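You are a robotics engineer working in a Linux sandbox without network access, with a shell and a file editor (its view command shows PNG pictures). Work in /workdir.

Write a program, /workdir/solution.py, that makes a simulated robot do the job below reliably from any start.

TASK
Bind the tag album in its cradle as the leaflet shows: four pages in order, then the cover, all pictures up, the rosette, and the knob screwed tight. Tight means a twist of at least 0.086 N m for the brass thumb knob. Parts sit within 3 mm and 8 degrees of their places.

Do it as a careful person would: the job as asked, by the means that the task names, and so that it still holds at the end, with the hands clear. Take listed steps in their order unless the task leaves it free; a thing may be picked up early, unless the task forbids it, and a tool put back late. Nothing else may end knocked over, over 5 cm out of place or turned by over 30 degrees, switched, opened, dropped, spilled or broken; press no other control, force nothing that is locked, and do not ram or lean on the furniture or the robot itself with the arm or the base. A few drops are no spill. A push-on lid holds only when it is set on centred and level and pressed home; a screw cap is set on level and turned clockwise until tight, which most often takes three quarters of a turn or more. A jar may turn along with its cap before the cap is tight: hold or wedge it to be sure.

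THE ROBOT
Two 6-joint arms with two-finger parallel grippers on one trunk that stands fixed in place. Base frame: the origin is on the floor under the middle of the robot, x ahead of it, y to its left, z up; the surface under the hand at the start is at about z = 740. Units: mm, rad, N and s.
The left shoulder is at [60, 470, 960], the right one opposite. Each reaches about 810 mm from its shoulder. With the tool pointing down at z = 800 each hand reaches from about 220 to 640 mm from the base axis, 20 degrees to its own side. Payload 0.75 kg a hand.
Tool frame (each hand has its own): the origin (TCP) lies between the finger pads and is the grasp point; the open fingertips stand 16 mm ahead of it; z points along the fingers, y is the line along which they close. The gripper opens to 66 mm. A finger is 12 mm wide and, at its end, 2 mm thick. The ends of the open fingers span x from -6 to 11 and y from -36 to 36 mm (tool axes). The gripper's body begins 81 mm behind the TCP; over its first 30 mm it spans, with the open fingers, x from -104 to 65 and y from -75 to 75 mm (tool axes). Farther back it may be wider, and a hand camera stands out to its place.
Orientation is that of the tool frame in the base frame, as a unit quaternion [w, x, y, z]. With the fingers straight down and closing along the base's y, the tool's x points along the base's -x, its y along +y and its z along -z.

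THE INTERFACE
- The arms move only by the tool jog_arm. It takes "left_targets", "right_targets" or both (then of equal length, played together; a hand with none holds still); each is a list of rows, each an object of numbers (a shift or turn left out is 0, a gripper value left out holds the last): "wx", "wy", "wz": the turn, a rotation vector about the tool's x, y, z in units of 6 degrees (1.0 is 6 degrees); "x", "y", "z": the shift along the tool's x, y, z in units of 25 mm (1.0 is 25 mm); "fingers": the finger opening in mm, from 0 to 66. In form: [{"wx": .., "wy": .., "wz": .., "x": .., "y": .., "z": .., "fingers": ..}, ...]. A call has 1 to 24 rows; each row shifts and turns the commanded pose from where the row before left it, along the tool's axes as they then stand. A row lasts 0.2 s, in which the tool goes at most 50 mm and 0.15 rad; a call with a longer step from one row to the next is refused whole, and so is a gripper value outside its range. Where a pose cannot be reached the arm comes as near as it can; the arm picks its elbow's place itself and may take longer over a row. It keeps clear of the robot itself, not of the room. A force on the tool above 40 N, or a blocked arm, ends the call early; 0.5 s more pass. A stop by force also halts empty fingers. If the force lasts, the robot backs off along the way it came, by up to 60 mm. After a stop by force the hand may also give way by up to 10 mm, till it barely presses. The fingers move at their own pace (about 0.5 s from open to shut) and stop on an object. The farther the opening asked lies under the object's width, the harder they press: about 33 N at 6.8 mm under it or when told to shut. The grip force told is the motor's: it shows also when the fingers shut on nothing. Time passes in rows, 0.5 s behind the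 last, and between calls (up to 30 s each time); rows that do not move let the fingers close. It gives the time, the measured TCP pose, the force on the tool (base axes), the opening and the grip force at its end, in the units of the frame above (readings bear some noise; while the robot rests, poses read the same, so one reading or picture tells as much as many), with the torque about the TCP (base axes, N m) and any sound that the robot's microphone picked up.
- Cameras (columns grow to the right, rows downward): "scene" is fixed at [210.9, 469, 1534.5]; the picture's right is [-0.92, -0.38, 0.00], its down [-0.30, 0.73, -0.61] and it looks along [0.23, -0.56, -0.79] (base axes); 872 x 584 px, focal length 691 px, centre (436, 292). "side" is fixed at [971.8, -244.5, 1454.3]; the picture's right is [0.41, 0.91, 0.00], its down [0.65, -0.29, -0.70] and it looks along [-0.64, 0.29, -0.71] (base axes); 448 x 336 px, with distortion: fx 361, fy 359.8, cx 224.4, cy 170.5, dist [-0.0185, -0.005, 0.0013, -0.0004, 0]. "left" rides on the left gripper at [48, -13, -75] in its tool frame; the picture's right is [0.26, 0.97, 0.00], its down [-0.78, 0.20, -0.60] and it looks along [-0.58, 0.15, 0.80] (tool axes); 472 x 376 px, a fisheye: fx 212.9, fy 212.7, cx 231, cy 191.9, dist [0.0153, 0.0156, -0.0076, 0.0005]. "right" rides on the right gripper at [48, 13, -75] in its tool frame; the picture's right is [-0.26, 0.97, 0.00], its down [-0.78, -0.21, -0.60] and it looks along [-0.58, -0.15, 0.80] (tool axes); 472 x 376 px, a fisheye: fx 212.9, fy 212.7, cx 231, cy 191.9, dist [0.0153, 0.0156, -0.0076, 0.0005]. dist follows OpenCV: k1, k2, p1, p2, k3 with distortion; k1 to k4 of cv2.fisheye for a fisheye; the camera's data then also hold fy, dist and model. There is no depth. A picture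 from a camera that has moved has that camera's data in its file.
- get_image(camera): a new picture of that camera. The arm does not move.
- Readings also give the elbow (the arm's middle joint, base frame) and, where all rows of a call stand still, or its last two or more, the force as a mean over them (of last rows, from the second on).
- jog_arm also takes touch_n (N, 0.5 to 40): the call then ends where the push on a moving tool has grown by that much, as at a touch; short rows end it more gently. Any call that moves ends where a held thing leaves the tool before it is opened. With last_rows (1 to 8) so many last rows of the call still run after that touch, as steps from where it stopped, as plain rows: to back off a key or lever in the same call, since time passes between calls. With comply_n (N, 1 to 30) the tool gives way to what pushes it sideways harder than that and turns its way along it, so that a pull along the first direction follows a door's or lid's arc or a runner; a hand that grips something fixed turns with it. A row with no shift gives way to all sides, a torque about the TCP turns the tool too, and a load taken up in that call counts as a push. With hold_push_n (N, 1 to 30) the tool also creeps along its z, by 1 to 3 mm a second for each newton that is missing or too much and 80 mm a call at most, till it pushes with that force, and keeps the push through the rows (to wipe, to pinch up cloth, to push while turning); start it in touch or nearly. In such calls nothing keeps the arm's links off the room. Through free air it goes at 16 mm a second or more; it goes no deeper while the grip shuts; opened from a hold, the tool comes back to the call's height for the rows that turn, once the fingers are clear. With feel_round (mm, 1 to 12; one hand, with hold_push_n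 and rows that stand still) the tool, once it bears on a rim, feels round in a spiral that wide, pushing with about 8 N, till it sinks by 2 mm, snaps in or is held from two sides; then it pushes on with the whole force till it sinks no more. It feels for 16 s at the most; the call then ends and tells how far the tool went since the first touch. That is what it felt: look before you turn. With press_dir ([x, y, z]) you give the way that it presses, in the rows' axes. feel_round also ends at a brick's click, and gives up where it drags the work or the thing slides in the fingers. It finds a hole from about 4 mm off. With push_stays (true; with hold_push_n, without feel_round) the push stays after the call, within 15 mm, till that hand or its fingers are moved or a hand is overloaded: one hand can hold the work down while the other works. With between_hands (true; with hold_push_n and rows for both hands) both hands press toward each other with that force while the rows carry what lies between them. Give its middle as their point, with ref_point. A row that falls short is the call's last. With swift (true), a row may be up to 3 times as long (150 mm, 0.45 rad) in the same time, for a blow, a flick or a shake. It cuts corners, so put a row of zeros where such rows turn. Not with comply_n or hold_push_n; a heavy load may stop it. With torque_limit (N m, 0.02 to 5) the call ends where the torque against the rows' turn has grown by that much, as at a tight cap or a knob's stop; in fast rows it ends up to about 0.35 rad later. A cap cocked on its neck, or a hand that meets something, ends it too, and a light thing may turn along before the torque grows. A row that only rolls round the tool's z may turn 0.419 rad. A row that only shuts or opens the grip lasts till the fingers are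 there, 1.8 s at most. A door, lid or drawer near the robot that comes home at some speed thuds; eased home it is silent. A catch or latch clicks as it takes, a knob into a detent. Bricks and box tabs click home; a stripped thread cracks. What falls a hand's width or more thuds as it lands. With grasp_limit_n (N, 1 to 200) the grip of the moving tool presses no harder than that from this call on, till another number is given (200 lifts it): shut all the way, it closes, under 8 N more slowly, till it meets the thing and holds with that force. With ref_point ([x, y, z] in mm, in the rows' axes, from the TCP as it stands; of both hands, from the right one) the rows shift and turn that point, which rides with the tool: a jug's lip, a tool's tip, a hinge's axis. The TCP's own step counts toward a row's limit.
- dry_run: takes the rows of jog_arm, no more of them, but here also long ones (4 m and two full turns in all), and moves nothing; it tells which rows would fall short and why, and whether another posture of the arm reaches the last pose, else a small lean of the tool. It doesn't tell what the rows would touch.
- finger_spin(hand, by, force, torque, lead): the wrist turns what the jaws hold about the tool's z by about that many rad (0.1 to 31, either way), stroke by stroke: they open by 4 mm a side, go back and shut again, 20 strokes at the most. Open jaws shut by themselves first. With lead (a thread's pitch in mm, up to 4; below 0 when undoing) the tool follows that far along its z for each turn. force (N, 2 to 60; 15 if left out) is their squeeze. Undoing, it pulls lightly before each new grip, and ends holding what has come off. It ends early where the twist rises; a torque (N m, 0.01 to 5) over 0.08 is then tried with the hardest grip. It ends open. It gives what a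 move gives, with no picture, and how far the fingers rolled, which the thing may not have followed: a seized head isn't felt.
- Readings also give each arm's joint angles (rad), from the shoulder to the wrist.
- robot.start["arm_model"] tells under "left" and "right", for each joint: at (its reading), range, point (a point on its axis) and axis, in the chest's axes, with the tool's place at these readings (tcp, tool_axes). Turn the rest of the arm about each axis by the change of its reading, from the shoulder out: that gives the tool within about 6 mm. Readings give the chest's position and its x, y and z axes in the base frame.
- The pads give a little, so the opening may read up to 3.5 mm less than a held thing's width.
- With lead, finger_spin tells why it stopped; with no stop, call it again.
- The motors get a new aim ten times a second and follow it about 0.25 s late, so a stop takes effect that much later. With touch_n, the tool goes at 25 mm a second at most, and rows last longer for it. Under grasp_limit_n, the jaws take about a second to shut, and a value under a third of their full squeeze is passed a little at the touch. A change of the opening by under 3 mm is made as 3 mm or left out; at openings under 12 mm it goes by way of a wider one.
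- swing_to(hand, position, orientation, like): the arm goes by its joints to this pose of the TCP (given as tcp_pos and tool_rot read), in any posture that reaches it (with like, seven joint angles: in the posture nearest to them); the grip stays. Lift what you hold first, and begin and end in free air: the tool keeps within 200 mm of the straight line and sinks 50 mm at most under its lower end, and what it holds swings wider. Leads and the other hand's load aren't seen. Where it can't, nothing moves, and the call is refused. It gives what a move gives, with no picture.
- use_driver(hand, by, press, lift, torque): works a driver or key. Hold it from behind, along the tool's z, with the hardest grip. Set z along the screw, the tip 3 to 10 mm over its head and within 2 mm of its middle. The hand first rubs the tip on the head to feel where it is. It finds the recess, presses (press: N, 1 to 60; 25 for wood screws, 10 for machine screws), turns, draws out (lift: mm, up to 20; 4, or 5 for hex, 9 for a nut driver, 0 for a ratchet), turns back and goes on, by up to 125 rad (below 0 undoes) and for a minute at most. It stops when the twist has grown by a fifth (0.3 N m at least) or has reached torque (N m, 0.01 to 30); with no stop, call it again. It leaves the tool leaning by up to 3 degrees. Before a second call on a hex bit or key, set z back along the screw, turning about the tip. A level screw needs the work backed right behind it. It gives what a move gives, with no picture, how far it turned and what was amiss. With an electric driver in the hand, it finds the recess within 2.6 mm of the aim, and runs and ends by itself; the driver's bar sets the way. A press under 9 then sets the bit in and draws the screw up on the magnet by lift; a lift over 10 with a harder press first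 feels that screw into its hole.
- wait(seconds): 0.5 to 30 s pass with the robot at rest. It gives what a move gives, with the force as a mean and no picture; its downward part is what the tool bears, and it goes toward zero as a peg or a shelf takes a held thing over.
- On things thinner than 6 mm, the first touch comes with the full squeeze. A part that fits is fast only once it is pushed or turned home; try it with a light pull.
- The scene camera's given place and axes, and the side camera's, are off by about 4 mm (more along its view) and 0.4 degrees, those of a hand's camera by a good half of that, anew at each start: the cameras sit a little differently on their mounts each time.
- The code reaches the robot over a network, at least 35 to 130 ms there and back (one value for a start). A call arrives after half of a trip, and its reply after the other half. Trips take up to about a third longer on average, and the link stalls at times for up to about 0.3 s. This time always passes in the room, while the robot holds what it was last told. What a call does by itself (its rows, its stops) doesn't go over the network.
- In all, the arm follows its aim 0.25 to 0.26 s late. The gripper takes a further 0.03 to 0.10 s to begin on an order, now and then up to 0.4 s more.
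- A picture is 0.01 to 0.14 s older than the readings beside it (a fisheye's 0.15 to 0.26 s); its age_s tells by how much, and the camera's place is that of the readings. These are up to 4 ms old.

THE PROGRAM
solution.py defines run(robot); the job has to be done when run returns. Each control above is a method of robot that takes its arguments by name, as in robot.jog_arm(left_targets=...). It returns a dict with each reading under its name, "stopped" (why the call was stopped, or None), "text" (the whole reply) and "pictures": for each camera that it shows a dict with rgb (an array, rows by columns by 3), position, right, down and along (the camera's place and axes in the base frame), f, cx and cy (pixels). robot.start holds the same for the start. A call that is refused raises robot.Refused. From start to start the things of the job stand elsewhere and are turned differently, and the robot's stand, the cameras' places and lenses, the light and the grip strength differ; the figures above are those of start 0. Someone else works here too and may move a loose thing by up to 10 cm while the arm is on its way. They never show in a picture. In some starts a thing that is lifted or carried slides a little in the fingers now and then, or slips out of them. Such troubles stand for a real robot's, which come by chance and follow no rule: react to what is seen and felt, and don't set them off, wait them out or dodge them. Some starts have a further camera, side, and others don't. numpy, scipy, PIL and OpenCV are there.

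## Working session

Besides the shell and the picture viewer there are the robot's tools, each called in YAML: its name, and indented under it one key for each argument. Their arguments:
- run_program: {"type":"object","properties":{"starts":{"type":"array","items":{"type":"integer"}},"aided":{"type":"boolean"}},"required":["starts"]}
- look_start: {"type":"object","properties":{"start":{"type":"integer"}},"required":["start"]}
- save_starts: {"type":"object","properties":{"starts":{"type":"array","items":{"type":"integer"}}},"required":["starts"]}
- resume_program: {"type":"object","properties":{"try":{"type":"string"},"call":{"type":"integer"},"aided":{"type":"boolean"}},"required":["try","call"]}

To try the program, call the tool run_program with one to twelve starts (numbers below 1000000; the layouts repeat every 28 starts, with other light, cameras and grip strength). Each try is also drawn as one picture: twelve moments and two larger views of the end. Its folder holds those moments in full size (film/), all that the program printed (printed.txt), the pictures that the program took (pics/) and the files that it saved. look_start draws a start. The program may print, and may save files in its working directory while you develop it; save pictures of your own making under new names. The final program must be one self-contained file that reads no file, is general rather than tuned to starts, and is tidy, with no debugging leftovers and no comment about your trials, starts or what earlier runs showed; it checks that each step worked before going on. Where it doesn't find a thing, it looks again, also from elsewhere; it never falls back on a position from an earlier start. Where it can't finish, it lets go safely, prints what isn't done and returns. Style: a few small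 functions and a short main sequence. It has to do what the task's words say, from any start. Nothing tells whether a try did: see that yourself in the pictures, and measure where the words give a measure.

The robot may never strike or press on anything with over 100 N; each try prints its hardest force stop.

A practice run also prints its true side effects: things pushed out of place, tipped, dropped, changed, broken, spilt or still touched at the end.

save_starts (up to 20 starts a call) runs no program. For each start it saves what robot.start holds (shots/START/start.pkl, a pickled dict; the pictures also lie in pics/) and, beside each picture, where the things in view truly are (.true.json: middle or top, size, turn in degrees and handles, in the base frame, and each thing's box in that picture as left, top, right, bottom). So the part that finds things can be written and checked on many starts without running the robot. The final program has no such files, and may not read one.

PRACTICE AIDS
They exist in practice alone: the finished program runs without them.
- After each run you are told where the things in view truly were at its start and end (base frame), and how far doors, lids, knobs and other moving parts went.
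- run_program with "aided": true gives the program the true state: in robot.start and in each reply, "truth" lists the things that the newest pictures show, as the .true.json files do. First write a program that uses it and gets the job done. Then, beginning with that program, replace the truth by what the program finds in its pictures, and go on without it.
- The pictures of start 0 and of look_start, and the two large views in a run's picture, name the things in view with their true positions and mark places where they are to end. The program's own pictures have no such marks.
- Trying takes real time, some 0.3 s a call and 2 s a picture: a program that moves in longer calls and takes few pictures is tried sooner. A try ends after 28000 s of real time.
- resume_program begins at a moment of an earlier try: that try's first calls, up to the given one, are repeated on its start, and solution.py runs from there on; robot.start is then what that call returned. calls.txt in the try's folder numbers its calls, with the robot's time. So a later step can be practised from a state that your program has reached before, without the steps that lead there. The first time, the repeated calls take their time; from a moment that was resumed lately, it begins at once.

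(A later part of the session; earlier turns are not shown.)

```bash
cd /workdir && ls && wc p1.py p2.py && cat p1.py
```

```text
__pycache__
build.py
core.py
dbg.py
dev.py
e_id.py
exp1.py
lg.sh
lib.py
load.py
m1.py
ms.py
ms2.py
p1.py
p1_021.py
p1_023.py
p1_old.py
p2.py
p2_021.py
p2_023.py
p2_old.py
pics
runs
shots
sol.py
solution.py
start0
t1.py
t10.py
t11.py
t12.py
t13.py
t14.py
t15.py
t16.py
t17.py
t18.py
t19.py
t2.py
t20.py
t21.py
t22.py
t23.py
t24.py
t25.py
t26.py
t27.py
t28.py
t3.py
t4.py
t5.py
t6.py
t7.py
t8.py
t9.py
v
vis.py
x_tq.py
  441  2945 21102 p1.py
  571  3182 26644 p2.py
 1012  6127 47746 total
"""Binds the tag album in its cradle: four pages, the cover, the rosette, and the knob screwed tight."""
from contextlib import suppress
from dataclasses import dataclass

import cv2
import numpy as np
from numpy.linalg import inv, norm
from scipy.optimize import least_squares
from scipy.spatial.transform import Rotation


class Trouble(Exception):
    """A step did not work out."""


class Absent(Trouble):
    """A part is not where it should be."""


class Lost(Trouble):
    """The board is not where it was."""


# ---------------------------------------------------------------- geometry (mm, rad; poses are 4 x 4)

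def rot(vector):
    return cv2.Rodrigues(np.asarray(vector, float))[0]


def rotvec(matrix):
    return Rotation.from_matrix(matrix).as_rotvec()


def frame(shift=(0, 0, 0), turn=(0, 0, 0)):
    """A pose from a shift and a rotation vector or matrix."""
    pose = np.eye(4)
    pose[:3, :3] = rot(turn) if np.ndim(turn) == 1 else Rotation.from_matrix(turn).as_matrix()
    pose[:3, 3] = shift
    return pose


def spin(angle):
    return frame(turn=(0, 0, angle))


def raised(pose, height):
    return frame((0, 0, height)) @ pose


def apply(pose, points):
    return np.asarray(points, float) @ pose[:3, :3].T + pose[:3, 3]


def gap(start, end):
    """Shift and turn from one pose to another, in the outer frame."""
    return np.r_[end[:3, 3] - start[:3, 3], rotvec(end[:3, :3] @ start[:3, :3].T)]


def line(start, end, step, turn=0.11):
    """Poses along the straight way from start to end."""
    move = gap(start, end)
    count = int(max(norm(move[:3]) / step, norm(move[3:]) / turn)) + 1
    return [frame(start[:3, 3] + move[:3] * k, rot(move[3:] * k) @ start[:3, :3])
            for k in np.arange(1, count + 1) / count]


def hand_at(point, heading, tilt=0, at=(0, 0, 0)):
    """Fingers down, the camera's side towards heading and lifted by tilt (degrees), tool point at on point."""
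    turn = rot((0, 0, np.radians(heading))) @ rot((np.pi, 0, 0)) @ rot((0, np.radians(tilt), 0))
    return frame(point, turn) @ frame(-np.asarray(at, float))


def contour(corners, step=3.0):
    """An outline: points along a polyline, and the way it runs at each."""
    points, ways = [], []
    for a, b in zip(np.array(corners[:-1], float), np.array(corners[1:], float)):
        count = max(2, int(norm(b - a) / step))
        points += [a + (b - a) * (k + 0.5) / count for k in range(count)]
        ways += [(b - a) / norm(b - a)] * count
    return np.array(points), np.array(ways)


def arc(radius, centre=(0, 0, 0), degrees=range(0, 360, 12)):
    angles = np.radians(degrees)
    outward = np.c_[np.cos(angles), np.sin(angles), 0 * angles]
    return centre + radius * outward, np.cross((0, 0, 1), outward)


# ---------------------------------------------------------------- the kit
# A part's frame lies in the middle of its top face, y towards a tag's hole. The board's frame lies
# on the mat under the middle of the cradle, y towards the post.

MAT_Z = 748.0
HOLE, PIN = np.array([(0, 44, 0), (-31.5, -40, 0)])
BACK_TOP, THREAD_TOP, POST_TOP = 15.0, 35.0, 41.0
TAG = np.array([(27, -57.5), (27, 45.5), (15, 57.5), (-15, 57.5), (-27, 45.5), (-27, -57.5)])
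TAG_RIM = contour([(*corner, 0) for corner in [*TAG, TAG[0]]])
TAG_OUTLINES = [TAG_RIM, arc(8.25, HOLE)]
PETALS = tuple(map(np.vstack, zip(*(arc(3.7, apply(spin(np.radians(a)), (8.9, 0, 0)), range(a - 54, a + 55, 18))
                                    for a in range(0, 360, 45)))))

# Colours as warmth, purpleness and lightness, each relative to the mat's.
MAT, PURPLE, ROSE, LABEL = (0, 0, 0), (0.08, 0.1, -0.05), (0.5, 0.17, 0.4), (0.25, 0, 0.6)
EYELET = (0.58, 0, 0.1)


@dataclass(eq=False)
class Part:
    name: str
    colour: tuple
    middle: tuple
    width: float
    thickness: float
    outlines: list

    @property
    def is_tag(self):
        return self.outlines[0] is TAG_RIM

    @property
    def mouth(self):
        """The lower end of the part's hole."""
        return HOLE * self.is_tag - (0, 0, self.thickness)


def page(name, colour, middle=None):
    return Part(name, colour, middle or colour, 54, 2.5, TAG_OUTLINES)


BACK = Part("back cover", PURPLE, PURPLE, 54, 3, [TAG_RIM])
COVER = Part("front cover", PURPLE, ROSE, 54, 2.8, TAG_OUTLINES)
ROSETTE = Part("rosette", (0.19, 0.01, 0.35), MAT, 25, 2, [PETALS, arc(2.65, degrees=range(0, 360, 30))])
KNOB = Part("knob", (0.85, -0.21, 0.2), MAT, 18.2, 11, [arc(9.1), arc(2.65, degrees=range(0, 360, 24))])
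PARTS = [page("pink page", (0.33, 0.16, 0.36)), page("green page", (0.14, -0.05, 0.58)),
         page("blue page", (-0.09, 0.01, 0.49)), page("yellow page", (0.62, -0.13, 0.43), LABEL),
         COVER, ROSETTE, KNOB]


# ---------------------------------------------------------------- pictures

def camera_pose(picture):
    return frame(picture["position"], np.array([picture["right"], picture["down"], picture["along"]]).T)


def sample(image, pixels):
    return cv2.remap(image, np.float32(pixels), None, cv2.INTER_LINEAR)


class View:
    """A picture and the pose of its camera in the base frame."""

    def __init__(self, picture, pose=None, hidden=()):
        self.lens, self.rgb = picture, picture["rgb"].astype(np.float32)
        self.pose = camera_pose(picture) if pose is None else pose
        self.smooth = cv2.GaussianBlur(self.rgb, (0, 0), 0.6)
        self.clear = np.pad(np.ones(np.subtract(self.rgb.shape[:2], 8), np.float32), 4)
        self.hide(hidden)
        self.mat = np.zeros(3)
        tones, clear = self.tones(frame((0, 0, MAT_Z)), (280, 620, -400, 340), 4, 0.5)
        bluish = (clear > 0.9) & (tones[..., 0] < 0.04) & (abs(tones[..., 1] + 0.03) < 0.07) & (tones[..., 2] > 4.1)
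        self.mat = np.median(tones[bluish], 0) if bluish.any() else np.array([-0.14, -0.03, 4.85])

    def hide(self, polygons):
        for points in polygons:
            corners = [np.int32(self.pixels(np.eye(4), points))]
            cv2.fillPoly(self.clear, corners, 0)
            cv2.polylines(self.clear, corners, True, 0, 7)

    def pixels(self, pose, points):
        """Where points, given in the frame pose, lie in the picture."""
        x, y, z = np.moveaxis(apply(inv(self.pose) @ pose, points), -1, 0)
        lens, k = self.lens, self.lens.get("dist")
        if lens.get("model") == "fisheye":
            radius = np.hypot(x, y) + 1e-9
            angle = np.arctan2(radius, z)
            scale = angle * np.polyval([*k[::-1], 1], angle ** 2) / radius
            u, v = x * scale, y * scale
        else:
            u, v = x / z, y / z
            if k is not None:
                square = np.minimum(u * u + v * v, 1.5)
                scale = np.polyval([k[4], k[1], k[0], 1], square) + 2 * k[2] * v + 2 * k[3] * u
                u, v = u * scale + k[3] * square, v * scale + k[2] * square
        return np.stack([lens["f"] * u + lens["cx"], lens.get("fy", lens["f"]) * v + lens["cy"]], -1)

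    def flatten(self, images, pose, box, size):
        """Images as seen square onto the xy plane of pose, over box (x0, x1, y0, y1), size mm a pixel."""
        x, y = np.meshgrid(np.arange(*box[:2], size), np.arange(*box[2:], size))
        grid = self.pixels(pose, np.stack([x, y, 0 * x], -1))
        return [sample(image, grid) for image in images]

    def tones(self, pose, box, size, blur):
        """Flattened maps of warmth, purpleness and lightness, and of what is in clear view."""
        rgb, clear = self.flatten([self.smooth, self.clear], pose, box, size)
        red, green, blue = cv2.split(np.log(cv2.GaussianBlur(rgb, (0, 0), blur) + 12))
        return np.dstack([red - blue, (red + blue) / 2 - green, (red + green + blue) / 3]) - self.mat, clear

    def shows(self, pose, points):
        return sample(self.clear, self.pixels(pose, points)[None])[0] > 0.9

    def eye(self, pose):
        return apply(inv(pose), self.pose[:3, 3])


def likeness(tones, colour):
    """From 0 to 1: how much more the tones look like this colour than like the mat, a cover or anything else."""
    def odds(mean):
        spread = 0.22 * np.abs(mean) * (1, 1, 0) + (0.045, 0.025, 0.32)
        return np.exp(-0.5 * (((tones - mean) / spread) ** 2).sum(-1))

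    return odds(colour) / (0.03 + sum(map(odds, {colour, MAT, PURPLE})))


def template(part, angle, size):
    """Weights for where a part's own colour, that of its middle (or surroundings) and its eyelet should show."""
    half = (70 if part.is_tag else 22) // size
    v, u = np.mgrid[-half:half + 1, -half:half + 1] * size
    x, y = u * np.cos(angle) + v * np.sin(angle), v * np.cos(angle) - u * np.sin(angle)
    if part.is_tag:
        out = np.max([abs(x) - 27, abs(y) - 57.5, (abs(x) + y - 72.5) / 2 ** 0.5], 0)
        eyelet, middle = np.hypot(x, y - HOLE[1]), np.hypot(x, y + 10) < 10
        inner = (out < 0) & (eyelet > 9) & ((part.middle == part.colour) | (abs(x) > 17) | (abs(y + 10) > 36))
        masks = inner, (out > 0) & (out < 7), middle, (eyelet > 3.5) & (eyelet < 7.5)
    else:
        out = np.hypot(x, y) - part.width / 2
        ring = (out > 1) & (out < 8)
        masks = (out < -1) & (np.hypot(x, y) > 3.5), ring, ring, 0 * ring
    inner, ring, middle, eyelet = (mask / max(mask.sum(), 1) for mask in masks)
    return np.float32(np.dstack([(0.65 if part.is_tag else 0.75) * (inner - ring), 0.25 * middle, 0.1 * eyelet]))


def spot(view, part, guess, reach, turn=180):
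    """Seeks a part by colour and shape in the plane of guess, within reach (x, y) and turn degrees of it.

    Gives a score up to 1 and the rough pose.
    """
    size, margin = (2, 70) if part.is_tag else (1, 22)
    (dx, dy), turn = np.broadcast_to(reach, 2), turn * part.is_tag
    box = -dx - margin, dx + margin + 1, -dy - margin, dy + margin + 1
    tones, clear = view.tones(guess, box, size, 0.8)
    glare, = view.flatten([np.float32(view.smooth.max(2) > 247)], guess, box, size)
    doubt = np.maximum(0.3 * (1 - clear), 0.45 * glare)
    colours = part.colour, part.middle, PURPLE if part is BACK else EYELET
    maps = np.float32(np.dstack([np.maximum(likeness(tones, colour) * clear, doubt) for colour in colours]))
    found = []
    for angle in np.radians(np.arange(-turn, turn + 1, 3 if turn < 45 else 6)):
        _, score, _, (i, j) = cv2.minMaxLoc(cv2.matchTemplate(maps, template(part, angle, size), cv2.TM_CCORR))
        found.append((score, i * size - dx, j * size - dy, angle))
    score, x, y, angle = max(found)
    return score, guess @ frame((x, y, 0), (0, 0, angle))


def find_edges(view, pose, outline, reach, by_hue=True):
    """Points of an outline, the pixels where its edge is seen near them, and the edge's normals there.

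    With by_hue the edge is sought in the blend of colours that best tells inside from outside all along
    the outline, else in the plain contrast at each point.
    """
    points, ways = outline
    at = view.pixels(pose, points)
    along = view.pixels(pose, points + 0.1 * ways) - at
    along /= norm(along, axis=1, keepdims=True)
    across = along[:, ::-1] * (-1, 1)
    steps = np.arange(-reach - 1.5, reach + 1.6, 0.5)
    probes = at[:, None] + steps[:, None] * across[:, None]
    colours = np.mean([sample(view.smooth, probes + k * along[:, None]) for k in (-1, 0, 1)], 0) + 30
    inside, outside = colours[:, 0], colours[:, -1]
    near, far = np.log(inside), np.log(outside)
    if by_hue:
        contrast = np.median(near, 0) - far
        blend = contrast @ inv(np.cov(near.T) + np.cov(far.T) + 0.002 * np.eye(3))
    else:
        contrast, blend = near - far, near - far
    blend /= np.maximum((blend * contrast).sum(1), 0.12 * norm(blend, axis=1))[:, None] + 1e-9
    profile = np.einsum("psc,pc->ps", colours, 2 * blend / (inside + outside))
    fall, steps = profile[:, :-4] - profile[:, 4:], steps[2:-2]
    peaks = (fall[:, 1:-1] >= fall[:, :-2]) & (fall[:, 1:-1] >= fall[:, 2:]) & (fall[:, 1:-1] > 0.25)
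    best = np.argmax(peaks * (fall * np.exp(-0.5 * (steps / reach) ** 2))[:, 1:-1], 1) + 1
    a, b, c = (fall[np.arange(len(best)), best + k] for k in (-1, 0, 1))
    offset = steps[best] + 0.25 * (a - c) / np.minimum(a - 2 * b + c, -1e-9)
    seen = at + offset[:, None] * across
    good = peaks.any(1) & view.shows(pose, points) & (sample(view.clear, seen[None])[0] > 0.9)
    return points[good], seen[good], across[good]


def solve_pose(view, pose, points, seen, normals, prior, spread, slack):
    """The pose near prior that puts points on the pixels seen, as measured along normals; and the misses."""
    def misses(trial):
        return ((view.pixels(trial, points) - seen) * normals).sum(1)

    sigma = np.repeat(spread, 6 // len(spread)).astype(float)
    for _ in range(3):
        miss, off = misses(pose), inv(prior) @ pose
        slope = np.stack([(misses(pose @ frame(d[:3], d[3:])) - miss) / 1e-4 for d in np.eye(6) * 1e-4], 1)
        weighted = slope.T / (1 + (miss / slack) ** 2) ** 2
        step = np.linalg.solve(weighted @ slope + np.diag(sigma ** -2),
                               -weighted @ miss - np.r_[off[:3, 3], rotvec(off[:3, :3])] / sigma ** 2)
        pose = pose @ frame(step[:3], step[3:])
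    return pose, misses(pose)


def fit_outlines(view, prior, outlines, spread, reach, by_hue=False):
    """Fits a thing's outlines to the picture. Gives the share of them that lies on an edge, and its pose."""
    pose = prior
    for width in (*np.geomspace(reach, 3.5, 3), 3, 3, 2, 2):
        edges = zip(*(find_edges(view, pose, outline, width, by_hue or width > 3) for outline in outlines))
        pose, miss = solve_pose(view, pose, *map(np.vstack, edges), prior, spread, max(0.6, width - 2))
    shown = view.shows(pose, np.vstack([points for points, _ in outlines]))
    return (abs(miss) < 0.8).sum() / max(shown.sum(), len(shown) / 2), pose


def measure(view, part, guess, reach=15, turn=18, least=None):
    """The exact pose of a part that is expected at guess. A small part is taken to lie in the guessed plane.

    At least that share of its outlines has to show.
    """
    def fit(prior, tilt, width):
        spread = (10, tilt) if part.is_tag else (5, 5, 0.1, 0.01, 0.01, 0.001 if part is KNOB else 0.2)
        return fit_outlines(view, prior, part.outlines, spread, width, part.colour is PURPLE)

    def improve(best, roughs):
        for rough in roughs if best[0] < 0.9 else ():
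            best = max(best, fit(fit(rough, 0.01, 8)[1], 0.1, 4), key=lambda found: found[0])
            if best[0] > 0.95:
                break
        return best

    best = fit(guess, 0.1, 6)
    first = best[0]  #D
    if part.is_tag:
        leans = [frame(k * move[:3], k * move[3:]) for move in np.diag([0, 0, 13, 0.25, 0.3, 0])[2:5] for k in (1, -1)]
        shifts = [frame((0, y, 0), (0, 0, flip)) for y in (0, -12, 12) for flip in [0, np.pi][:1 + (turn > 90)]]
    else:
        leans, shifts = [], [spin(angle) for angle in ((0, -0.26, 0.26) if part is ROSETTE else [0])]
        best = improve(best, [guess @ shift for shift in shifts])
    spotted = (spot(view, part, guess @ lean, reach, turn)[1] for lean in [frame(), *leans])
    best = improve(best, (rough @ shift for rough in spotted for shift in shifts))
    for _ in range(2):
        best = improve(best, [best[1] @ change for change in shifts + leans])
    log(f'    measure {part.name} v{getattr(view, "n", 0)} first {first:.2f} best {best[0]:.2f}', six(best[1], guess)); mark(view, best[1], part)  #D
    if best[0] < (least or (0.55 if part.is_tag else 0.35)):
        raise Absent(f"the {part.name} is not where it was expected")
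    return best[1]


def recognise(view, tag, pose):
    """Gives pose back if what lies there has this tag's colours, and not rather those of another that can show."""
    tags = [part for part in PARTS[max(0, PARTS.index(tag) - 1):] if part.is_tag]
    scores = {other: spot(view, other, pose, 2, 0)[0] for other in tags}
    log('    recognise', tag.name, np.array(list(scores.values())) * 10)  #D
    if scores[tag] < max(0.25, max(scores.values()) - 0.02):
        raise Absent(f"that is not the {tag.name}")
    return pose


def crossing(sightings):
    """The point nearest to lines of sight, each given by an eye and a point."""
    ways = [(point - eye) / norm(point - eye) for eye, point in sightings]
    across = [np.eye(3) - np.outer(way, way) for way in ways]
    return np.linalg.solve(sum(across), sum(a @ eye for a, (eye, _) in zip(across, sightings)))


def finger_outlines(opening, length):
    """The fingers' edges in the tool frame, as the hand's camera sees them, from their tips back by length."""
    outlines = []
    for side in (1, -1):
        front, back = np.array([(8.1, side * opening / 2, 16), (-1.3, side * opening / 2, 16)])
        corners = [front + length * np.array([0.21, side * 0.46, -1]), front,
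                   back, back + length * np.array([-0.33, side * 0.1, -1])]
        outlines.append(contour(corners[::side], 1.2))
    return outlines


class Grain:
    """A map of the mat's grain, by which a hand's camera finds the board even where a part hides the post."""
    BOX, SIZE, TILE = (-180, 120, -220, 220), 0.6, 36

    def __init__(self, view, board):
        tones, clear = view.tones(board, self.BOX, self.SIZE, 1.5)
        grey, = view.flatten([view.rgb.mean(2)], board, self.BOX, self.SIZE)
        mat = (clear > 0.9) & (abs(tones - (0, 0, -0.45)) < (0.13, 0.04, 0.8)).all(-1)
        self.mat = cv2.erode(np.float32(mat), np.ones((9, 9)))
        fine, broad = (cv2.GaussianBlur(grey * self.mat, (0, 0), blur)
                       / (cv2.GaussianBlur(self.mat, (0, 0), blur) + 1e-6) for blur in (1, 3.5))
        self.image = np.clip((fine - broad) / (broad + 10), -0.1, 0.1) * self.mat

    def match(self, other, reach):
        """Points of another map, and the points of this one that show the same grain."""
        size, rows = self.TILE, []
        shared = cv2.blur(self.mat * other.mat, (size, size))[size // 2:, size // 2:]
        for y in range(reach, self.image.shape[0] - size - reach, 24):
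            for x in range(reach, self.image.shape[1] - size - reach, 24):
                if shared[y, x] < 0.7:
                    continue
                scores = cv2.matchTemplate(self.image[y - reach:y + size + reach, x - reach:x + size + reach],
                                           other.image[y:y + size, x:x + size], cv2.TM_CCOEFF_NORMED)
                _, score, _, (i, j) = cv2.minMaxLoc(scores)
                if score > 0.45 and 0 < min(i, j) and max(i, j) < 2 * reach:
                    a, b, c = np.array([scores[j, i - 1:i + 2], scores[j - 1:j + 2, i]]).T
                    shift = np.array([i, j]) - reach + 0.5 * (a - c) / np.minimum(a - 2 * b + c, -1e-9)
                    rows.append([(x, y), shift + (x, y)])
        if len(rows) < 10:
            raise Lost("the mat's grain is not in view")
        places = (np.array(rows) + (size - 1) / 2) * self.SIZE + self.BOX[::2]
        return np.pad(places, ((0, 0), (0, 0), (0, 1))).swapaxes(0, 1)

    def locate(self, view, guess):
        """The board's pose as view shows it. What is new in the view is added to the map."""
        board = guess
        for reach, slacks in ((28, (20, 8, 3, 1)), (4, (1, 0.5))):
            theirs, points = self.match(Grain(view, board), reach)
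            pairs = np.tile(points, (2, 1)), np.tile(view.pixels(board, theirs), (2, 1))
            normals = np.repeat(np.eye(2), len(points), 0)
            for slack in slacks:
                board, miss = solve_pose(view, board, *pairs, normals, guess, (20, 0.2), slack)
        log(f'    grain v{getattr(view, "n", 0)} tiles {len(points)} miss {np.median(abs(miss)):.2f}', six(board, guess))  #D
        if np.median(abs(miss)) > 0.5:
            raise Lost("the mat's grain does not match")
        other = Grain(view, board)
        self.image, self.mat = np.where(self.mat > 0, self.image, other.image), np.maximum(self.mat, other.mat)
        return board


def level_board(view, board, other_view, other_board, top):
    """Refines the board's pose in view: its tilt by the grain's parallax, the rest by the rim of the top tag."""
    for _ in range(2):
        other_board = Grain(view, board).locate(other_view, other_board)
        theirs, points = Grain(view, board).match(Grain(other_view, other_board), 4)
        seen = other_view.pixels(other_board, theirs)
        rim, rim_seen, normals = find_edges(view, board, (TAG_RIM[0] + (0, 0, top), TAG_RIM[1]), 3)

        def misses(x):
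            change = frame(x[:3], x[3:6] / 100)
            eye, rays = view.eye(board @ change), apply(inv(change), points)
            ground = eye + (rays - eye) * (eye[2] / (eye[2] - rays[:, 2:]))
            parallax = other_view.pixels(other_board @ frame(x[6:9], x[9:] / 100), ground) - seen
            return np.r_[3 * parallax.ravel(), ((view.pixels(board @ change, rim) - rim_seen) * normals).sum(1)]

        x = least_squares(misses, np.zeros(12), loss="cauchy", f_scale=0.5).x
        board, other_board = board @ frame(x[:3], x[3:6] / 100), other_board @ frame(x[6:9], x[9:] / 100)
    return board
```

```bash
cd /workdir && cat p2.py
```

```text
# ---------------------------------------------------------------- arms

JOINTS, SHOULDER, ELBOW, WRIST = [0, 1, 3, 4, 5, 6], 1, 2, [3, 4, 5]
FRICTION = np.array([2.2, 20, 5, 3, 4, 3]) / 1000
PINCH, TIP = (3, 0, 11), (-1.3, 0, 16)


class Arm:
    """One arm. Its poses are those of the links: the motors' readings plus offsets that its camera has shown."""

    def __init__(self, robot, side):
        self.robot, self.side, self.sign = robot, side, 1 if side == "left" else -1
        self.heading = -90 * self.sign
        model, chest = robot.start["arm_model"][side], np.array(robot.start["chest position"])
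        self.zero, self.limits, points, axes = (np.array(model[key], float)[JOINTS]
                                                for key in ("at", "range", "point", "axis"))
        self.points, self.axes = points + chest, axes / norm(axes, axis=1, keepdims=True)
        self.limits[ELBOW:-1] = (0.3, 2.9), (-1.4, 1.4), (0.1, 2.15)
        self.tool = frame(model["tcp"] + chest, np.array(model["tool_axes"]).T)
        self.offset, self.droop, self.way = np.zeros((3, 6))
        self.friction, self.sliding = FRICTION, False
        self.board = self.grain = self.source = None
        self.read(robot.start)
        self.command = self.pose
        view = View(robot.start["pictures"][side])
        share, tool = fit_outlines(view, self.pose, finger_outlines(self.opening, 22), (3, 0.001), 14, True)
        log(side, 'mount', share, six(tool, self.pose))  #D
        self.mount = inv(tool if share > 0.5 else self.pose) @ view.pose

    def forward(self, joints):
        """The tool's pose and the Jacobian."""
        pose, points, axes = np.eye(4), [], []
        for point, axis, angle in zip(self.points, self.axes, joints - self.zero):
            points.append(apply(pose, point))
            axes.append(pose[:3, :3] @ axis)
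            turn = rot(axis * angle)
            pose = pose @ np.block([[turn, (point - turn @ point)[:, None]], [np.eye(4)[3]]])
        pose = pose @ self.tool
        return pose, np.vstack([np.cross(axes, pose[:3, 3] - np.array(points)).T, np.array(axes).T])

    def inverse(self, goal, joints):
        """The joints, near the given ones, that bring the tool as close to goal as they can."""
        weight, bounds = np.repeat([1, 200], 3), self.limits.T + self.offset
        return least_squares(lambda x: gap(goal, self.forward(x)[0]) * weight, joints.clip(*bounds),
                             lambda x: self.forward(x)[1] * weight[:, None], bounds, xtol=1e-5).x

    def reaches(self, *goals):
        """Whether the hand can go through these poses with room to spare in every joint."""
        pose, joints = self.pose, self.motors + self.offset
        for goal in goals:
            for pose in line(pose, goal, 100, 0.5):
                joints = self.inverse(pose, joints)
            room = abs(self.limits.T + self.offset - joints).min()
            if room < 0.17 or not np.allclose(self.forward(joints)[0], goal, atol=0.02):
                return False
        return True

    def read(self, reply):
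        """Takes in a reply; the joint and pose readings are merged, as both are noisy."""
        self.opening = reply[self.side + "_gripper_width"]
        joints = np.array(reply[self.side + "_joint angles"])[JOINTS]
        turn = Rotation.from_quat(np.roll(reply[self.side + "_tool_rot"], -1)).as_rotvec()
        pose, slope = self.forward(joints)
        weight = 1 / np.repeat([0.12, 0.001], 3)
        slope, miss = slope * weight[:, None], gap(pose, frame(reply[self.side + "_tcp_pos"], turn)) * weight
        self.motors = joints + np.linalg.solve(slope.T @ slope + np.eye(6) / 0.0006 ** 2, slope.T @ miss)
        self.reply = reply  #D

    @property
    def pose(self):
        return self.forward(self.motors + self.offset)[0]

    def jog(self, poses, fingers=None, **options):
        """Sends commanded poses as rows. Gives True if a torque limit among the options ended them."""
        steps, last = [], self.command
        for pose in poses:
            for part in line(last, pose, 48, 0.145):
                steps.append(inv(last) @ part)
                last = part
        rows = [dict(zip(("x", "y", "z", "wx", "wy", "wz"),
                         np.r_[step[:3, 3] / 25, np.degrees(rotvec(step[:3, :3])) / 6].tolist())) for step in steps]
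        if fingers is not None:
            rows[0]["fingers"] = float(fingers)
        for first in range(0, len(rows), 24):
            try:
                reply = self.robot.jog_arm(**{self.side + "_targets": rows[first:first + 24]}, **options)
            except self.robot.Refused as refusal:
                raise Trouble(refusal) from refusal
            self.read(reply)
            if reply["stopped"]:
                self.command = self.forward(self.motors)[0]
                if "left the tool" in reply["stopped"]:
                    self.source = None
                if "torque grew" in reply["stopped"]:
                    return True
                raise Trouble(reply["stopped"])
            self.command = np.linalg.multi_dot([self.command, *steps[first:first + 24]])
        return False

    def move(self, *goals, step=30, fingers=None, free=True):
        """Moves along straight lines, aiming each joint beyond its goal by its droop and friction.

        These are learnt from how far free moves miss.
        """
        pose, joints, aims = self.pose, self.motors + self.offset, []
        for goal in goals:
            for pose in line(pose, goal, step):
                before, joints = joints, self.inverse(pose, joints)
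                self.way = np.where(abs(joints - before) > 0.0005, np.sign(joints - before), self.way)
                aims.append(joints - self.offset + self.droop + self.way * self.friction)
        self.sliding = False
        self.jog([self.forward(aim)[0] for aim in aims + aims[-1:]], fingers)
        miss = (joints - self.offset - self.motors) * free
        self.droop = (self.droop + 0.5 * miss).clip(-0.05, 0.05)
        self.friction = (self.friction + 0.25 * self.way * miss).clip(0.5 * FRICTION, 1.5 * FRICTION)
        log('    move', gap(goal, self.pose)[:3], 'miss', miss * 1000, 'way', self.way[1], 'droop', self.droop[1:3] * 1000, 'fr', self.friction[1:3] * 1000)  #D

    def travel(self, goal, fingers=None):
        """Goes to goal by a way that is clear of everything on the board."""
        ends = [raised(pose, max(0, MAT_Z + 72 - pose[2, 3])) for pose in (self.pose, goal)]
        self.move(*ends, goal, fingers=fingers)

    def nudge(self, goal, drop):
        """Lowers the aim a little by the shoulder, while the wrist steers the fingers over goal. Gives the miss.

        The other joints rest, as they would move in jerks.
        """
        pose, slope = self.forward(self.motors + self.offset)
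        miss = gap(pose @ frame(PINCH), goal @ frame(PINCH)).clip(-3, 3)
        wanted = 0.7 * miss[0], 0.7 * miss[1], -drop, 0.7 * miss[5]
        aim = self.inverse(self.command, self.motors)
        aim[[SHOULDER, *WRIST]] += np.linalg.solve(slope[np.ix_([0, 1, 2, 5], [SHOULDER, *WRIST])], wanted)
        self.jog([self.forward(aim)[0]] * 2)
        return gap(goal @ frame(PINCH), self.pose @ frame(PINCH))

    def sink(self, goal, step, push=8):
        """Lowers the hand onto goal, until it is there or, bearing on something, lags its aim by push."""
        left, lag, shoulder = gap(goal, self.pose)[2], 0, self.motors[SHOULDER]
        trace = []  #D
        while left > 1 and lag < (push if self.sliding else 36):
            drop = min(step, left) if self.sliding else 4
            before, left = left, self.nudge(goal, drop)[2]
            lag = max(0, lag + drop - before + left)
            if not self.sliding and self.motors[SHOULDER] > shoulder + 0.0015:
                self.sliding, lag = True, 0
                trace.append('|')  #D
            trace.append(gap(goal @ frame(PINCH), self.pose @ frame(PINCH))[:3])  #D
        log('    sink', *trace, 'lag', lag)  #D

    def centre(self, goal):
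        """Steers the fingers exactly over goal."""
        for _ in range(6):
            if norm(self.nudge(goal, 0)[:2]) < 0.45:
                break
        log('    centred', _, gap(goal @ frame(PINCH), self.pose @ frame(PINCH))[:3])  #D

    def at_ease(self):
        """The commanded pose under which the hand stays where it is and presses on nothing."""
        return self.forward(self.motors + self.droop + 0.25 * self.way * self.friction)[0]

    def shut(self, force):
        self.jog([self.command] * 7, 0, grasp_limit_n=force)

    def let_go(self, opening):
        """Opens the fingers and lifts them clear."""
        self.jog([self.at_ease()] * 4, opening)
        self.source = None
        self.move(raised(self.pose, 40), step=12)

    def park(self):
        goal = hand_at((330, 390 * self.sign, MAT_Z + 250), 1.25 * self.heading, 10)
        if norm(gap(self.pose, goal)[:3]) > 40:
            self.travel(goal, 66)

    def look(self):
        self.jog([self.command])
        picture = self.robot.get_image(camera=self.side)["pictures"][self.side]
        fingers = [apply(self.pose, points) for points, _ in finger_outlines(self.opening, 80)]
        return View(picture, self.pose @ self.mount, fingers)

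    def look_at_board(self):
        view = self.look()
        self.board = self.grain.locate(view, self.board)
        return view

    def learn_offsets(self, seen, rough):
        """Fits the joints' offsets so that the board, seen at one pose, lies level and near its rough pose."""
        def board(offset):
            return self.forward(self.motors + offset)[0] @ in_hand

        in_hand, spread = inv(self.pose) @ seen, (8, 8, 0.2, 0.001, 0.001, 0.01)
        self.offset = least_squares(lambda x: np.r_[x / 0.03, gap(rough, board(x)) / spread], self.offset).x
        self.board = board(self.offset)


# ---------------------------------------------------------------- the steps

WORK_PLACE = frame((430, 20, MAT_Z))
TILT, FAR_TILT = 20, 35
TIGHT = 0.086


class Bench:
    """The robot's arms and how far the job has got: the album's top tag, and how the board has been slid."""

    def __init__(self, robot):
        self.robot, self.arms = robot, (Arm(robot, "left"), Arm(robot, "right"))
        self.board, self.top = frame((490, -40, MAT_Z)), BACK
        self.slider, self.slid = None, np.zeros(3)
        self.ruled_out = []

    def make_room(self, arm=None):
        for other in self.arms:
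            if other is not arm:
                other.park()


def seat_of(part):
    """The pose of a part in the bound album, in the board's frame."""
    below = PARTS[:PARTS.index(part) + 1] if part in PARTS else []
    return frame(HOLE * (not part.is_tag) + (0, 0, BACK_TOP + sum(each.thickness for each in below)))


def find(bench, part, guess, reach, turn, attempt):
    """The rough pose of a part near guess: from the fixed cameras, else from the hands' above the board."""
    sources = [(camera, None) for camera in ("scene", "side") if camera in bench.robot.start["pictures"]]
    sources += [(arm, y) for y in (40, 170) for arm in bench.arms]
    found = []
    first = attempt % len(sources)
    for source, y in sources[first:] + sources[:first]:
        bench.make_room(source)
        if y is None:
            view = View(bench.robot.get_image(camera=source)["pictures"][source])
        else:
            above = min(bench.board[0, 3], 470) - 50, bench.board[1, 3] / 2 + y * source.sign, MAT_Z + 190
            source.travel(hand_at(above, source.heading, 30), 66)
            view = source.look()
        view.hide(apply(pose, arc(part.width)[0]) for pose in bench.ruled_out)
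        found.append(spot(view, part, guess, reach, turn))
        log('  find', part.name, getattr(source, 'side', source), found[-1][0], six(found[-1][1], bench.board))  #D
        if found[-1][0] > 0.6:
            break
    score, pose = max(found, key=lambda each: each[0])
    if score < 0.4:
        raise Trouble(f"the {part.name} is nowhere to be seen")
    return pose


def calibrate(bench, arm, tilt):
    """Teaches an arm its joints' offsets and the mat's grain from two looks at the album's top tag."""
    def look_from(point, reach):
        arm.travel(arm.board @ seat @ hand_at(point, arm.heading, tilt), 66)
        view = arm.look()
        _, rough = spot(view, bench.top, arm.board @ seat, reach, 15)
        return view, measure(view, bench.top, rough, least=0.65) @ inv(seat)

    bench.make_room(arm)
    arm.board, arm.grain, seat = bench.board, None, seat_of(bench.top)
    far_view, far_board = look_from((0, 22 * arm.sign, 90), 55)
    arm.learn_offsets(far_board, bench.board)
    view, seen = look_from((0, 0, 50), 20)
    seen = level_board(view, seen, far_view, far_board, seat[2, 3])
    log('  levelled', six(seen, arm.board))  #D
    arm.learn_offsets(seen, bench.board)
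    arm.grain = Grain(view, seen)
    log(arm.side, 'offsets', arm.offset * 1000, 'board', six(arm.board, bench.board))  #D


def slide_board(bench, shift):
    """Slides the board over the table by the near pin of its cradle."""
    def hold(height=0):
        pin = PIN + (0, 0, max(22, seat_of(bench.top)[2, 3] + 0.5) + height)
        return hand_at(apply(arm.board, pin), arm.heading, FAR_TILT, TIP)

    arm = bench.slider
    bench.make_room(arm)
    arm.travel(hold(45), 26)
    arm.look_at_board()
    arm.move(hold(20), step=12)
    arm.look_at_board()
    arm.sink(hold(), 4)
    arm.shut(200)
    goal = frame(shift) @ hold()
    for count in range(16):
        before, pin = arm.pose, hold()
        way = gap(pin, goal)[:3] * (1, 1, 0)
        if norm(way) < 8 + count:
            return arm.let_go(26)
        if not 3 < arm.opening < 11:
            raise Trouble("the fingers do not hold the cradle's pin")
        ahead = way / norm(way) * min(norm(way) + 14, 40)
        arm.move(frame(ahead - (0, 0, 2)) @ pin, step=5, free=False)
        arm.board = frame(gap(before, arm.pose)[:3] * (1, 1, 0)) @ arm.board
        arm.look_at_board()
        bench.slid += gap(pin, hold())[:3] * (1, 1, 0)
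        log('  slid', bench.slid, 'hand', gap(hold(), arm.pose)[:3], arm.reply[arm.side + '_force'], arm.opening)  #D
    raise Trouble("the board does not slide")


def prepare(bench, attempt):
    """Finds the board, draws it to where both arms reach the post with ease, and calibrates them on it."""
    def find_board(guess):
        below = frame((0, 0, -seat_of(bench.top)[2, 3]))
        bench.board = find(bench, bench.top, guess @ inv(below), (120, 160), 18, attempt) @ below

    find_board(bench.board)
    if norm(gap(bench.board, WORK_PLACE)[:2]) > (40 if bench.slider else 25):
        bench.slider = bench.slider or bench.arms[int(bench.board[1, 3] < 10)]
        calibrate(bench, bench.slider, FAR_TILT)
        slide_board(bench, gap(bench.slider.board, WORK_PLACE)[:3])
        find_board(WORK_PLACE)
    for arm in bench.arms:
        calibrate(bench, arm, TILT)


def examine(arm, part, rough, attempt, reach=40, least=0.75):
    """Looks at a part from close above, a small part from two sides. Gives its pose and the last view."""
    def look_from(shift):
        aside = 25 * np.array([np.sin(2.4 * attempt), np.sin(1.7 * attempt), 0])
        goals = [hand_at(rough[:3, 3] + shift + aside, arm.heading, tilt) for tilt in (TILT, FAR_TILT)]
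        arm.travel(goals[0] if arm.reaches(goals[0]) else goals[1], 66)

    if part.is_tag:
        look_from((0, 0, 70))
        view = arm.look()
        pose = recognise(view, part, measure(view, part, rough, reach, 180, least))
    else:
        place, sightings = frame(apply(inv(arm.board), rough[:3, 3])), []
        for shift, width in ((20, 0, 75), reach), ((-15, 0, 50), min(reach, 12)):
            look_from(shift)
            view = arm.look_at_board()
            rough = measure(view, part, arm.board @ place, width, least=least)
            place = inv(arm.board) @ rough
            sightings.append((view.eye(arm.board), place[:3, 3]))
        pose = arm.board @ frame(crossing(sightings), rotvec(place[:3, :3]) * (0, 0, 1))
        log('    crossing', crossing(sightings))  #D
    if not -6 < pose[2, 3] - MAT_Z < 60:
        raise Absent(f"the {part.name} is not where it was expected")
    return pose, view


def grasps(arm, part, pose, view):
    """Poses of the hand on a part, in the part's frame; first those with bare mat under both fingers."""
    def cost(option):
        tilt, turn = option
        fingers = [pose @ spin(np.radians(turn)) @ frame((side * (part.width / 2 + 11), 0, 0)) for side in (-1, 1)]
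        bare = [likeness(view.tones(finger, (-6, 7, -8, 9), 1, 1)[0] * (1, 1, 0.3), MAT).mean() for finger in fingers]
        return max(2 - sum(bare), 0.3) + abs(turn) / 900 + (tilt != TILT) * 0.15

    turns = [0] if part.is_tag else range(-135, 1, 45) if part is ROSETTE else range(-120, 31, 30)
    options = sorted(((tilt, turn * arm.sign) for tilt in (TILT, 5, FAR_TILT) for turn in turns), key=cost)
    log('    crowding', [(o, round(cost(o), 2)) for o in options[:5]])  #D
    return [hand_at((0, 0, -min(part.thickness / 2, 2.5)), arm.heading + turn, tilt, PINCH) for tilt, turn in options]


def pick(arm, part, pose, grasp):
    """Takes a part and lifts it. Gives its pose in the hand."""
    arm.travel(raised(pose @ grasp, 35), min(66, part.width + 16))
    arm.move(raised(pose @ grasp, 16), step=10)
    if part.is_tag:
        pose = measure(arm.look(), part, pose)
    else:
        on_board, view = inv(arm.board) @ pose, arm.look_at_board()
        pose = measure(view, part, arm.board @ on_board, 8)
    floor = min(0, apply(inv(arm.board), pose[:3, 3])[2] - part.thickness)
    depth = floor - apply(inv(arm.board) @ pose @ grasp, TIP)[2]
    goal = raised(pose @ grasp, max(0, depth - 2.5))
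    arm.sink(goal, 3.5)
    arm.shut(18)
    log('    grip', arm.opening, arm.reply[arm.side + '_grip_force'], gap(goal, arm.pose)[:3], 'depth', depth)  #D
    if abs(arm.opening - part.width) > 4:
        raise Trouble(f"the fingers missed the {part.name}")
    held, arm.source = inv(arm.pose) @ pose, arm.pose
    arm.move(raised(arm.pose, 45), step=15)
    return inv(arm.pose) @ measure(arm.look(), part, arm.pose @ held)


def thread(arm, part, held):
    """Lowers a held part over the post and lets it go a little above its seat."""
    def goal(height):
        mouth = frame(HOLE + (x, y, height), (-0.035 * part.is_tag, 0, 0))
        return arm.board @ mouth @ frame(-part.mouth) @ inv(held)

    def check():
        nonlocal held
        pose = measure(arm.look_at_board(), part, arm.pose @ held, 8)
        held = inv(arm.pose) @ pose
        log('    mouth', apply(inv(arm.board) @ pose, part.mouth) - HOLE, six(pose, arm.board)[3:])  #D
        return apply(inv(arm.board) @ pose, part.mouth) - HOLE

    for x, y in (0, 0), (0, 0), (0, 1), (1, 0), (0, -1), (-1, 0):
        arm.travel(goal(POST_TOP + 26))
        check()
        arm.move(goal(POST_TOP + 16), step=6)
        arm.sink(goal(POST_TOP + 4.5), 2.5)
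        check()
        arm.centre(goal(POST_TOP))
        arm.sink(goal(THREAD_TOP), 2, 7)
        mouth = check()
        if mouth[2] < POST_TOP - 3 and norm(mouth[:2]) < 2.5:
            break
        log('    MISSED')  #D
    else:
        raise Trouble(f"the {part.name} does not go over the post")
    if part.is_tag:
        x, y = (mouth[:2] + (x, y)) / 2
        arm.sink(goal(max(seat_of(part)[2, 3] + 2.5, 24)), 2, 5)
    arm.let_go(part.width + 10)


def press_home(arm, tag, near=HOLE):
    """Sees that a tag lies flat on the stack and that in the cradle; an end that does not is pressed and rubbed in."""
    seat, ends = seat_of(tag), np.array([near, (0, -30, 0)])
    for presses in range(5):
        arm.travel(arm.board @ seat @ hand_at((0, 0, 50), arm.heading, TILT, PINCH), 66)
        view = arm.look_at_board()
        pose = recognise(view, tag, measure(view, tag, arm.board @ seat, 6, 6))
        head, tail = offs = apply(inv(arm.board @ seat) @ pose, ends) - ends
        log('  seated', six(pose, arm.board @ seat), 'hole', head, 'tail', tail); tru(arm.robot, tag.name, 'back')  #D
        if norm(head[:2]) > 7 or head[2] + seat[2, 3] > POST_TOP + 1 or head[2] + tail[2] < -3.6:
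            raise Absent(f"the {tag.name} is not on the post")
        if norm(head[:2]) < 1.8 and max(head[2], tail[2]) < 1.6:
            return
        end = int(tail[2] > head[2] + 1)
        shift = offs[end] * (1, 1, 0)
        tips = arm.board @ seat @ hand_at(ends[end] + shift + (0, 1, -4), arm.heading, TILT, TIP)
        arm.move(raised(tips, POST_TOP + 14 - seat[2, 3]), step=12, fingers=15)
        arm.sink(tips, 3, 6)
        arm.jog([frame(point - shift) @ arm.command for point in [*arc(3.5, degrees=range(0, 540, 45))[0], 0]])
        log('    wiggled', gap(tips, arm.pose)[:3], arm.reply[arm.side + '_force'])  #D
        arm.let_go(15)
    raise Trouble(f"the {tag.name} does not lie flat")


def check_on_post(arm, part, attempt, height):
    """Checks that a small part sits on the post, within height of its seat."""
    pose, _ = examine(arm, part, arm.board @ raised(seat_of(part), height / 3), attempt, 6, 0.35)
    off = apply(inv(arm.board @ seat_of(part)), pose[:3, 3])
    log('  on post', off); tru(arm.robot, part.name)  #D
    if norm(off[:2]) > 2.5 or not -5 < off[2] < height:
        raise Absent(f"the {part.name} is not down on the post")


def fetch(bench, part, attempt):
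    """Finds a part and takes it with an arm that reaches both it and the post. Gives the arm and its hold."""
    reach = (135, 335) if attempt < 6 else (230, 400)
    rough = find(bench, part, bench.board @ frame((-30, 0, 12)), reach, 180, attempt)
    places = rough[:2, 3], (bench.board @ seat_of(part))[:2, 3]
    for arm in sorted(bench.arms, key=lambda arm: max(norm(place - arm.points[0, :2]) for place in places)):
        bench.make_room(arm)
        bench.ruled_out.append(rough)
        pose, view = examine(arm, part, rough, attempt)
        bench.ruled_out.pop()
        for grasp in grasps(arm, part, pose, view):
            take, give = pose @ grasp, arm.board @ seat_of(part) @ grasp
            if arm.reaches(raised(take, 45), take, raised(give, 45), give):
                return arm, pick(arm, part, pose, grasp)
    raise Trouble(f"no hand reaches the {part.name}")


def stroke(arm, speed, torque):
    """Grips the knob afresh and turns it by speed (rad a row) under a light push. Tells if the torque was met."""
    def grip(height=0):
        return arm.board @ hand_at(HOLE + (0, 0, 33.5 + height), 240, 0, (1.5, 0, 16))

    off = gap(grip(), arm.pose)
    if norm(off[:2]) > 4 or abs(off[2]) > 2.5:
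        arm.travel(grip(28), 28)
        arm.look_at_board()
        arm.move(grip(15), step=8)
        arm.sink(grip(), 3)
        arm.jog([arm.at_ease()])
        log('  arrived', gap(grip(), arm.pose)[:3])  #D
    if norm(gap(grip(), arm.pose)[:2]) > 1.2:
        arm.centre(grip())
    start = arm.command
    arm.shut(200)
    if abs(arm.opening - KNOB.width) > 3:
        raise Trouble("the fingers missed the knob")
    gripped = gap(grip(), arm.pose)[:3]  #D
    arm.jog([raised(start, -7)])
    met = arm.jog([raised(start, -7) @ spin(speed * row) for row in range(1, 24)], torque_limit=torque)
    turned = start @ spin(rotvec((inv(start) @ arm.command)[:3, :3])[2])
    log('  stroke', speed, torque, met, 'turn', rotvec((inv(start) @ arm.command)[:3, :3])[2], gripped, apply(inv(arm.board) @ arm.pose, (0, 0, 16)) - HOLE, arm.opening, arm.reply['left_grip_force']); tru(arm.robot, 'knob', 'rosette', 'back')  #D
    arm.jog([turned] * 4, 28)
    arm.jog(line(turned, start, 48, 0.14))
    return met


def tighten(arm):
    """Turns the knob down until it bears, then on in slow strokes, and tries that it withstands the twist."""
    if not any(stroke(arm, 0.13, 0.04) for _ in range(20)):
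        raise Trouble("the knob turns without bearing")
    for _ in range(3):
        stroke(arm, 0.03, 2 * TIGHT)
    if not stroke(arm, 0.03, 1.3 * TIGHT):
        raise Trouble("the knob does not withstand the twist")
    arm.let_go(28)


def settle(bench, part, attempt):
    """Checks that a part is on the post, and brings it home."""
    arm = bench.arms[0]
    bench.make_room(arm)
    if part.is_tag:
        press_home(arm, part)
        bench.top = part
        return
    check_on_post(arm, part, attempt, 8.5)
    if part is KNOB:
        tighten(arm)
        check_on_post(arm, part, attempt, 3)
        press_home(arm, COVER, (0, 14, 0))


def add(bench, attempt, part):
    """Binds a part into the album. An earlier attempt may have got it onto the post already."""
    if attempt:
        with suppress(Absent):
            return settle(bench, part, attempt)
    arm, held = fetch(bench, part, attempt)
    thread(arm, part, held)
    settle(bench, part, attempt)


def return_board(bench, attempt):
    if norm(bench.slid) > 10:
        slide_board(bench, -bench.slid)


def put_back(arm):
    """Sets down what the hand holds where it came from, or else lets go and lifts the hand clear."""
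    if arm.source is not None and arm.opening > 10:
        arm.travel(raised(arm.source, 20))
        arm.sink(arm.source, 4)
    if arm.pose[2, 3] < MAT_Z + 65 or arm.source is not None:
        arm.let_go(min(66, arm.opening + 12))


def persist(bench, step, *arguments):
    """Does a step, and again after trouble, with the hands emptied and clear. Tells whether it worked."""
    for attempt in range(12):
        if attempt % 3 == 0:
            bench.ruled_out.clear()
        try:
            for arm in bench.arms if attempt else ():
                put_back(arm)
            if any(arm.grain is None for arm in bench.arms):
                prepare(bench, attempt)
            step(bench, attempt, *arguments)
            return True
        except Trouble as trouble:
            print("Trouble:", trouble)
            log('TROUBLE', trouble)  #D
            if isinstance(trouble, Lost) and attempt:
                bench.arms[0].grain = None
    return False


def run(robot):
    bench, parts = Bench(robot), list(PARTS)
    while parts and persist(bench, add, parts[0]):
        parts.pop(0)
        log('=====', parts[0].name if parts else 'return', max(a.reply['time_s'] for a in bench.arms)); checkpoint(robot, parts[0].name if parts else 'return', bench)  #D
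    for part in parts:
        print(f"Not done: binding in the {part.name}")
    if not persist(bench, return_board):
        print("Not done: sliding the board back")
    persist(bench, lambda *_: bench.make_room())
```

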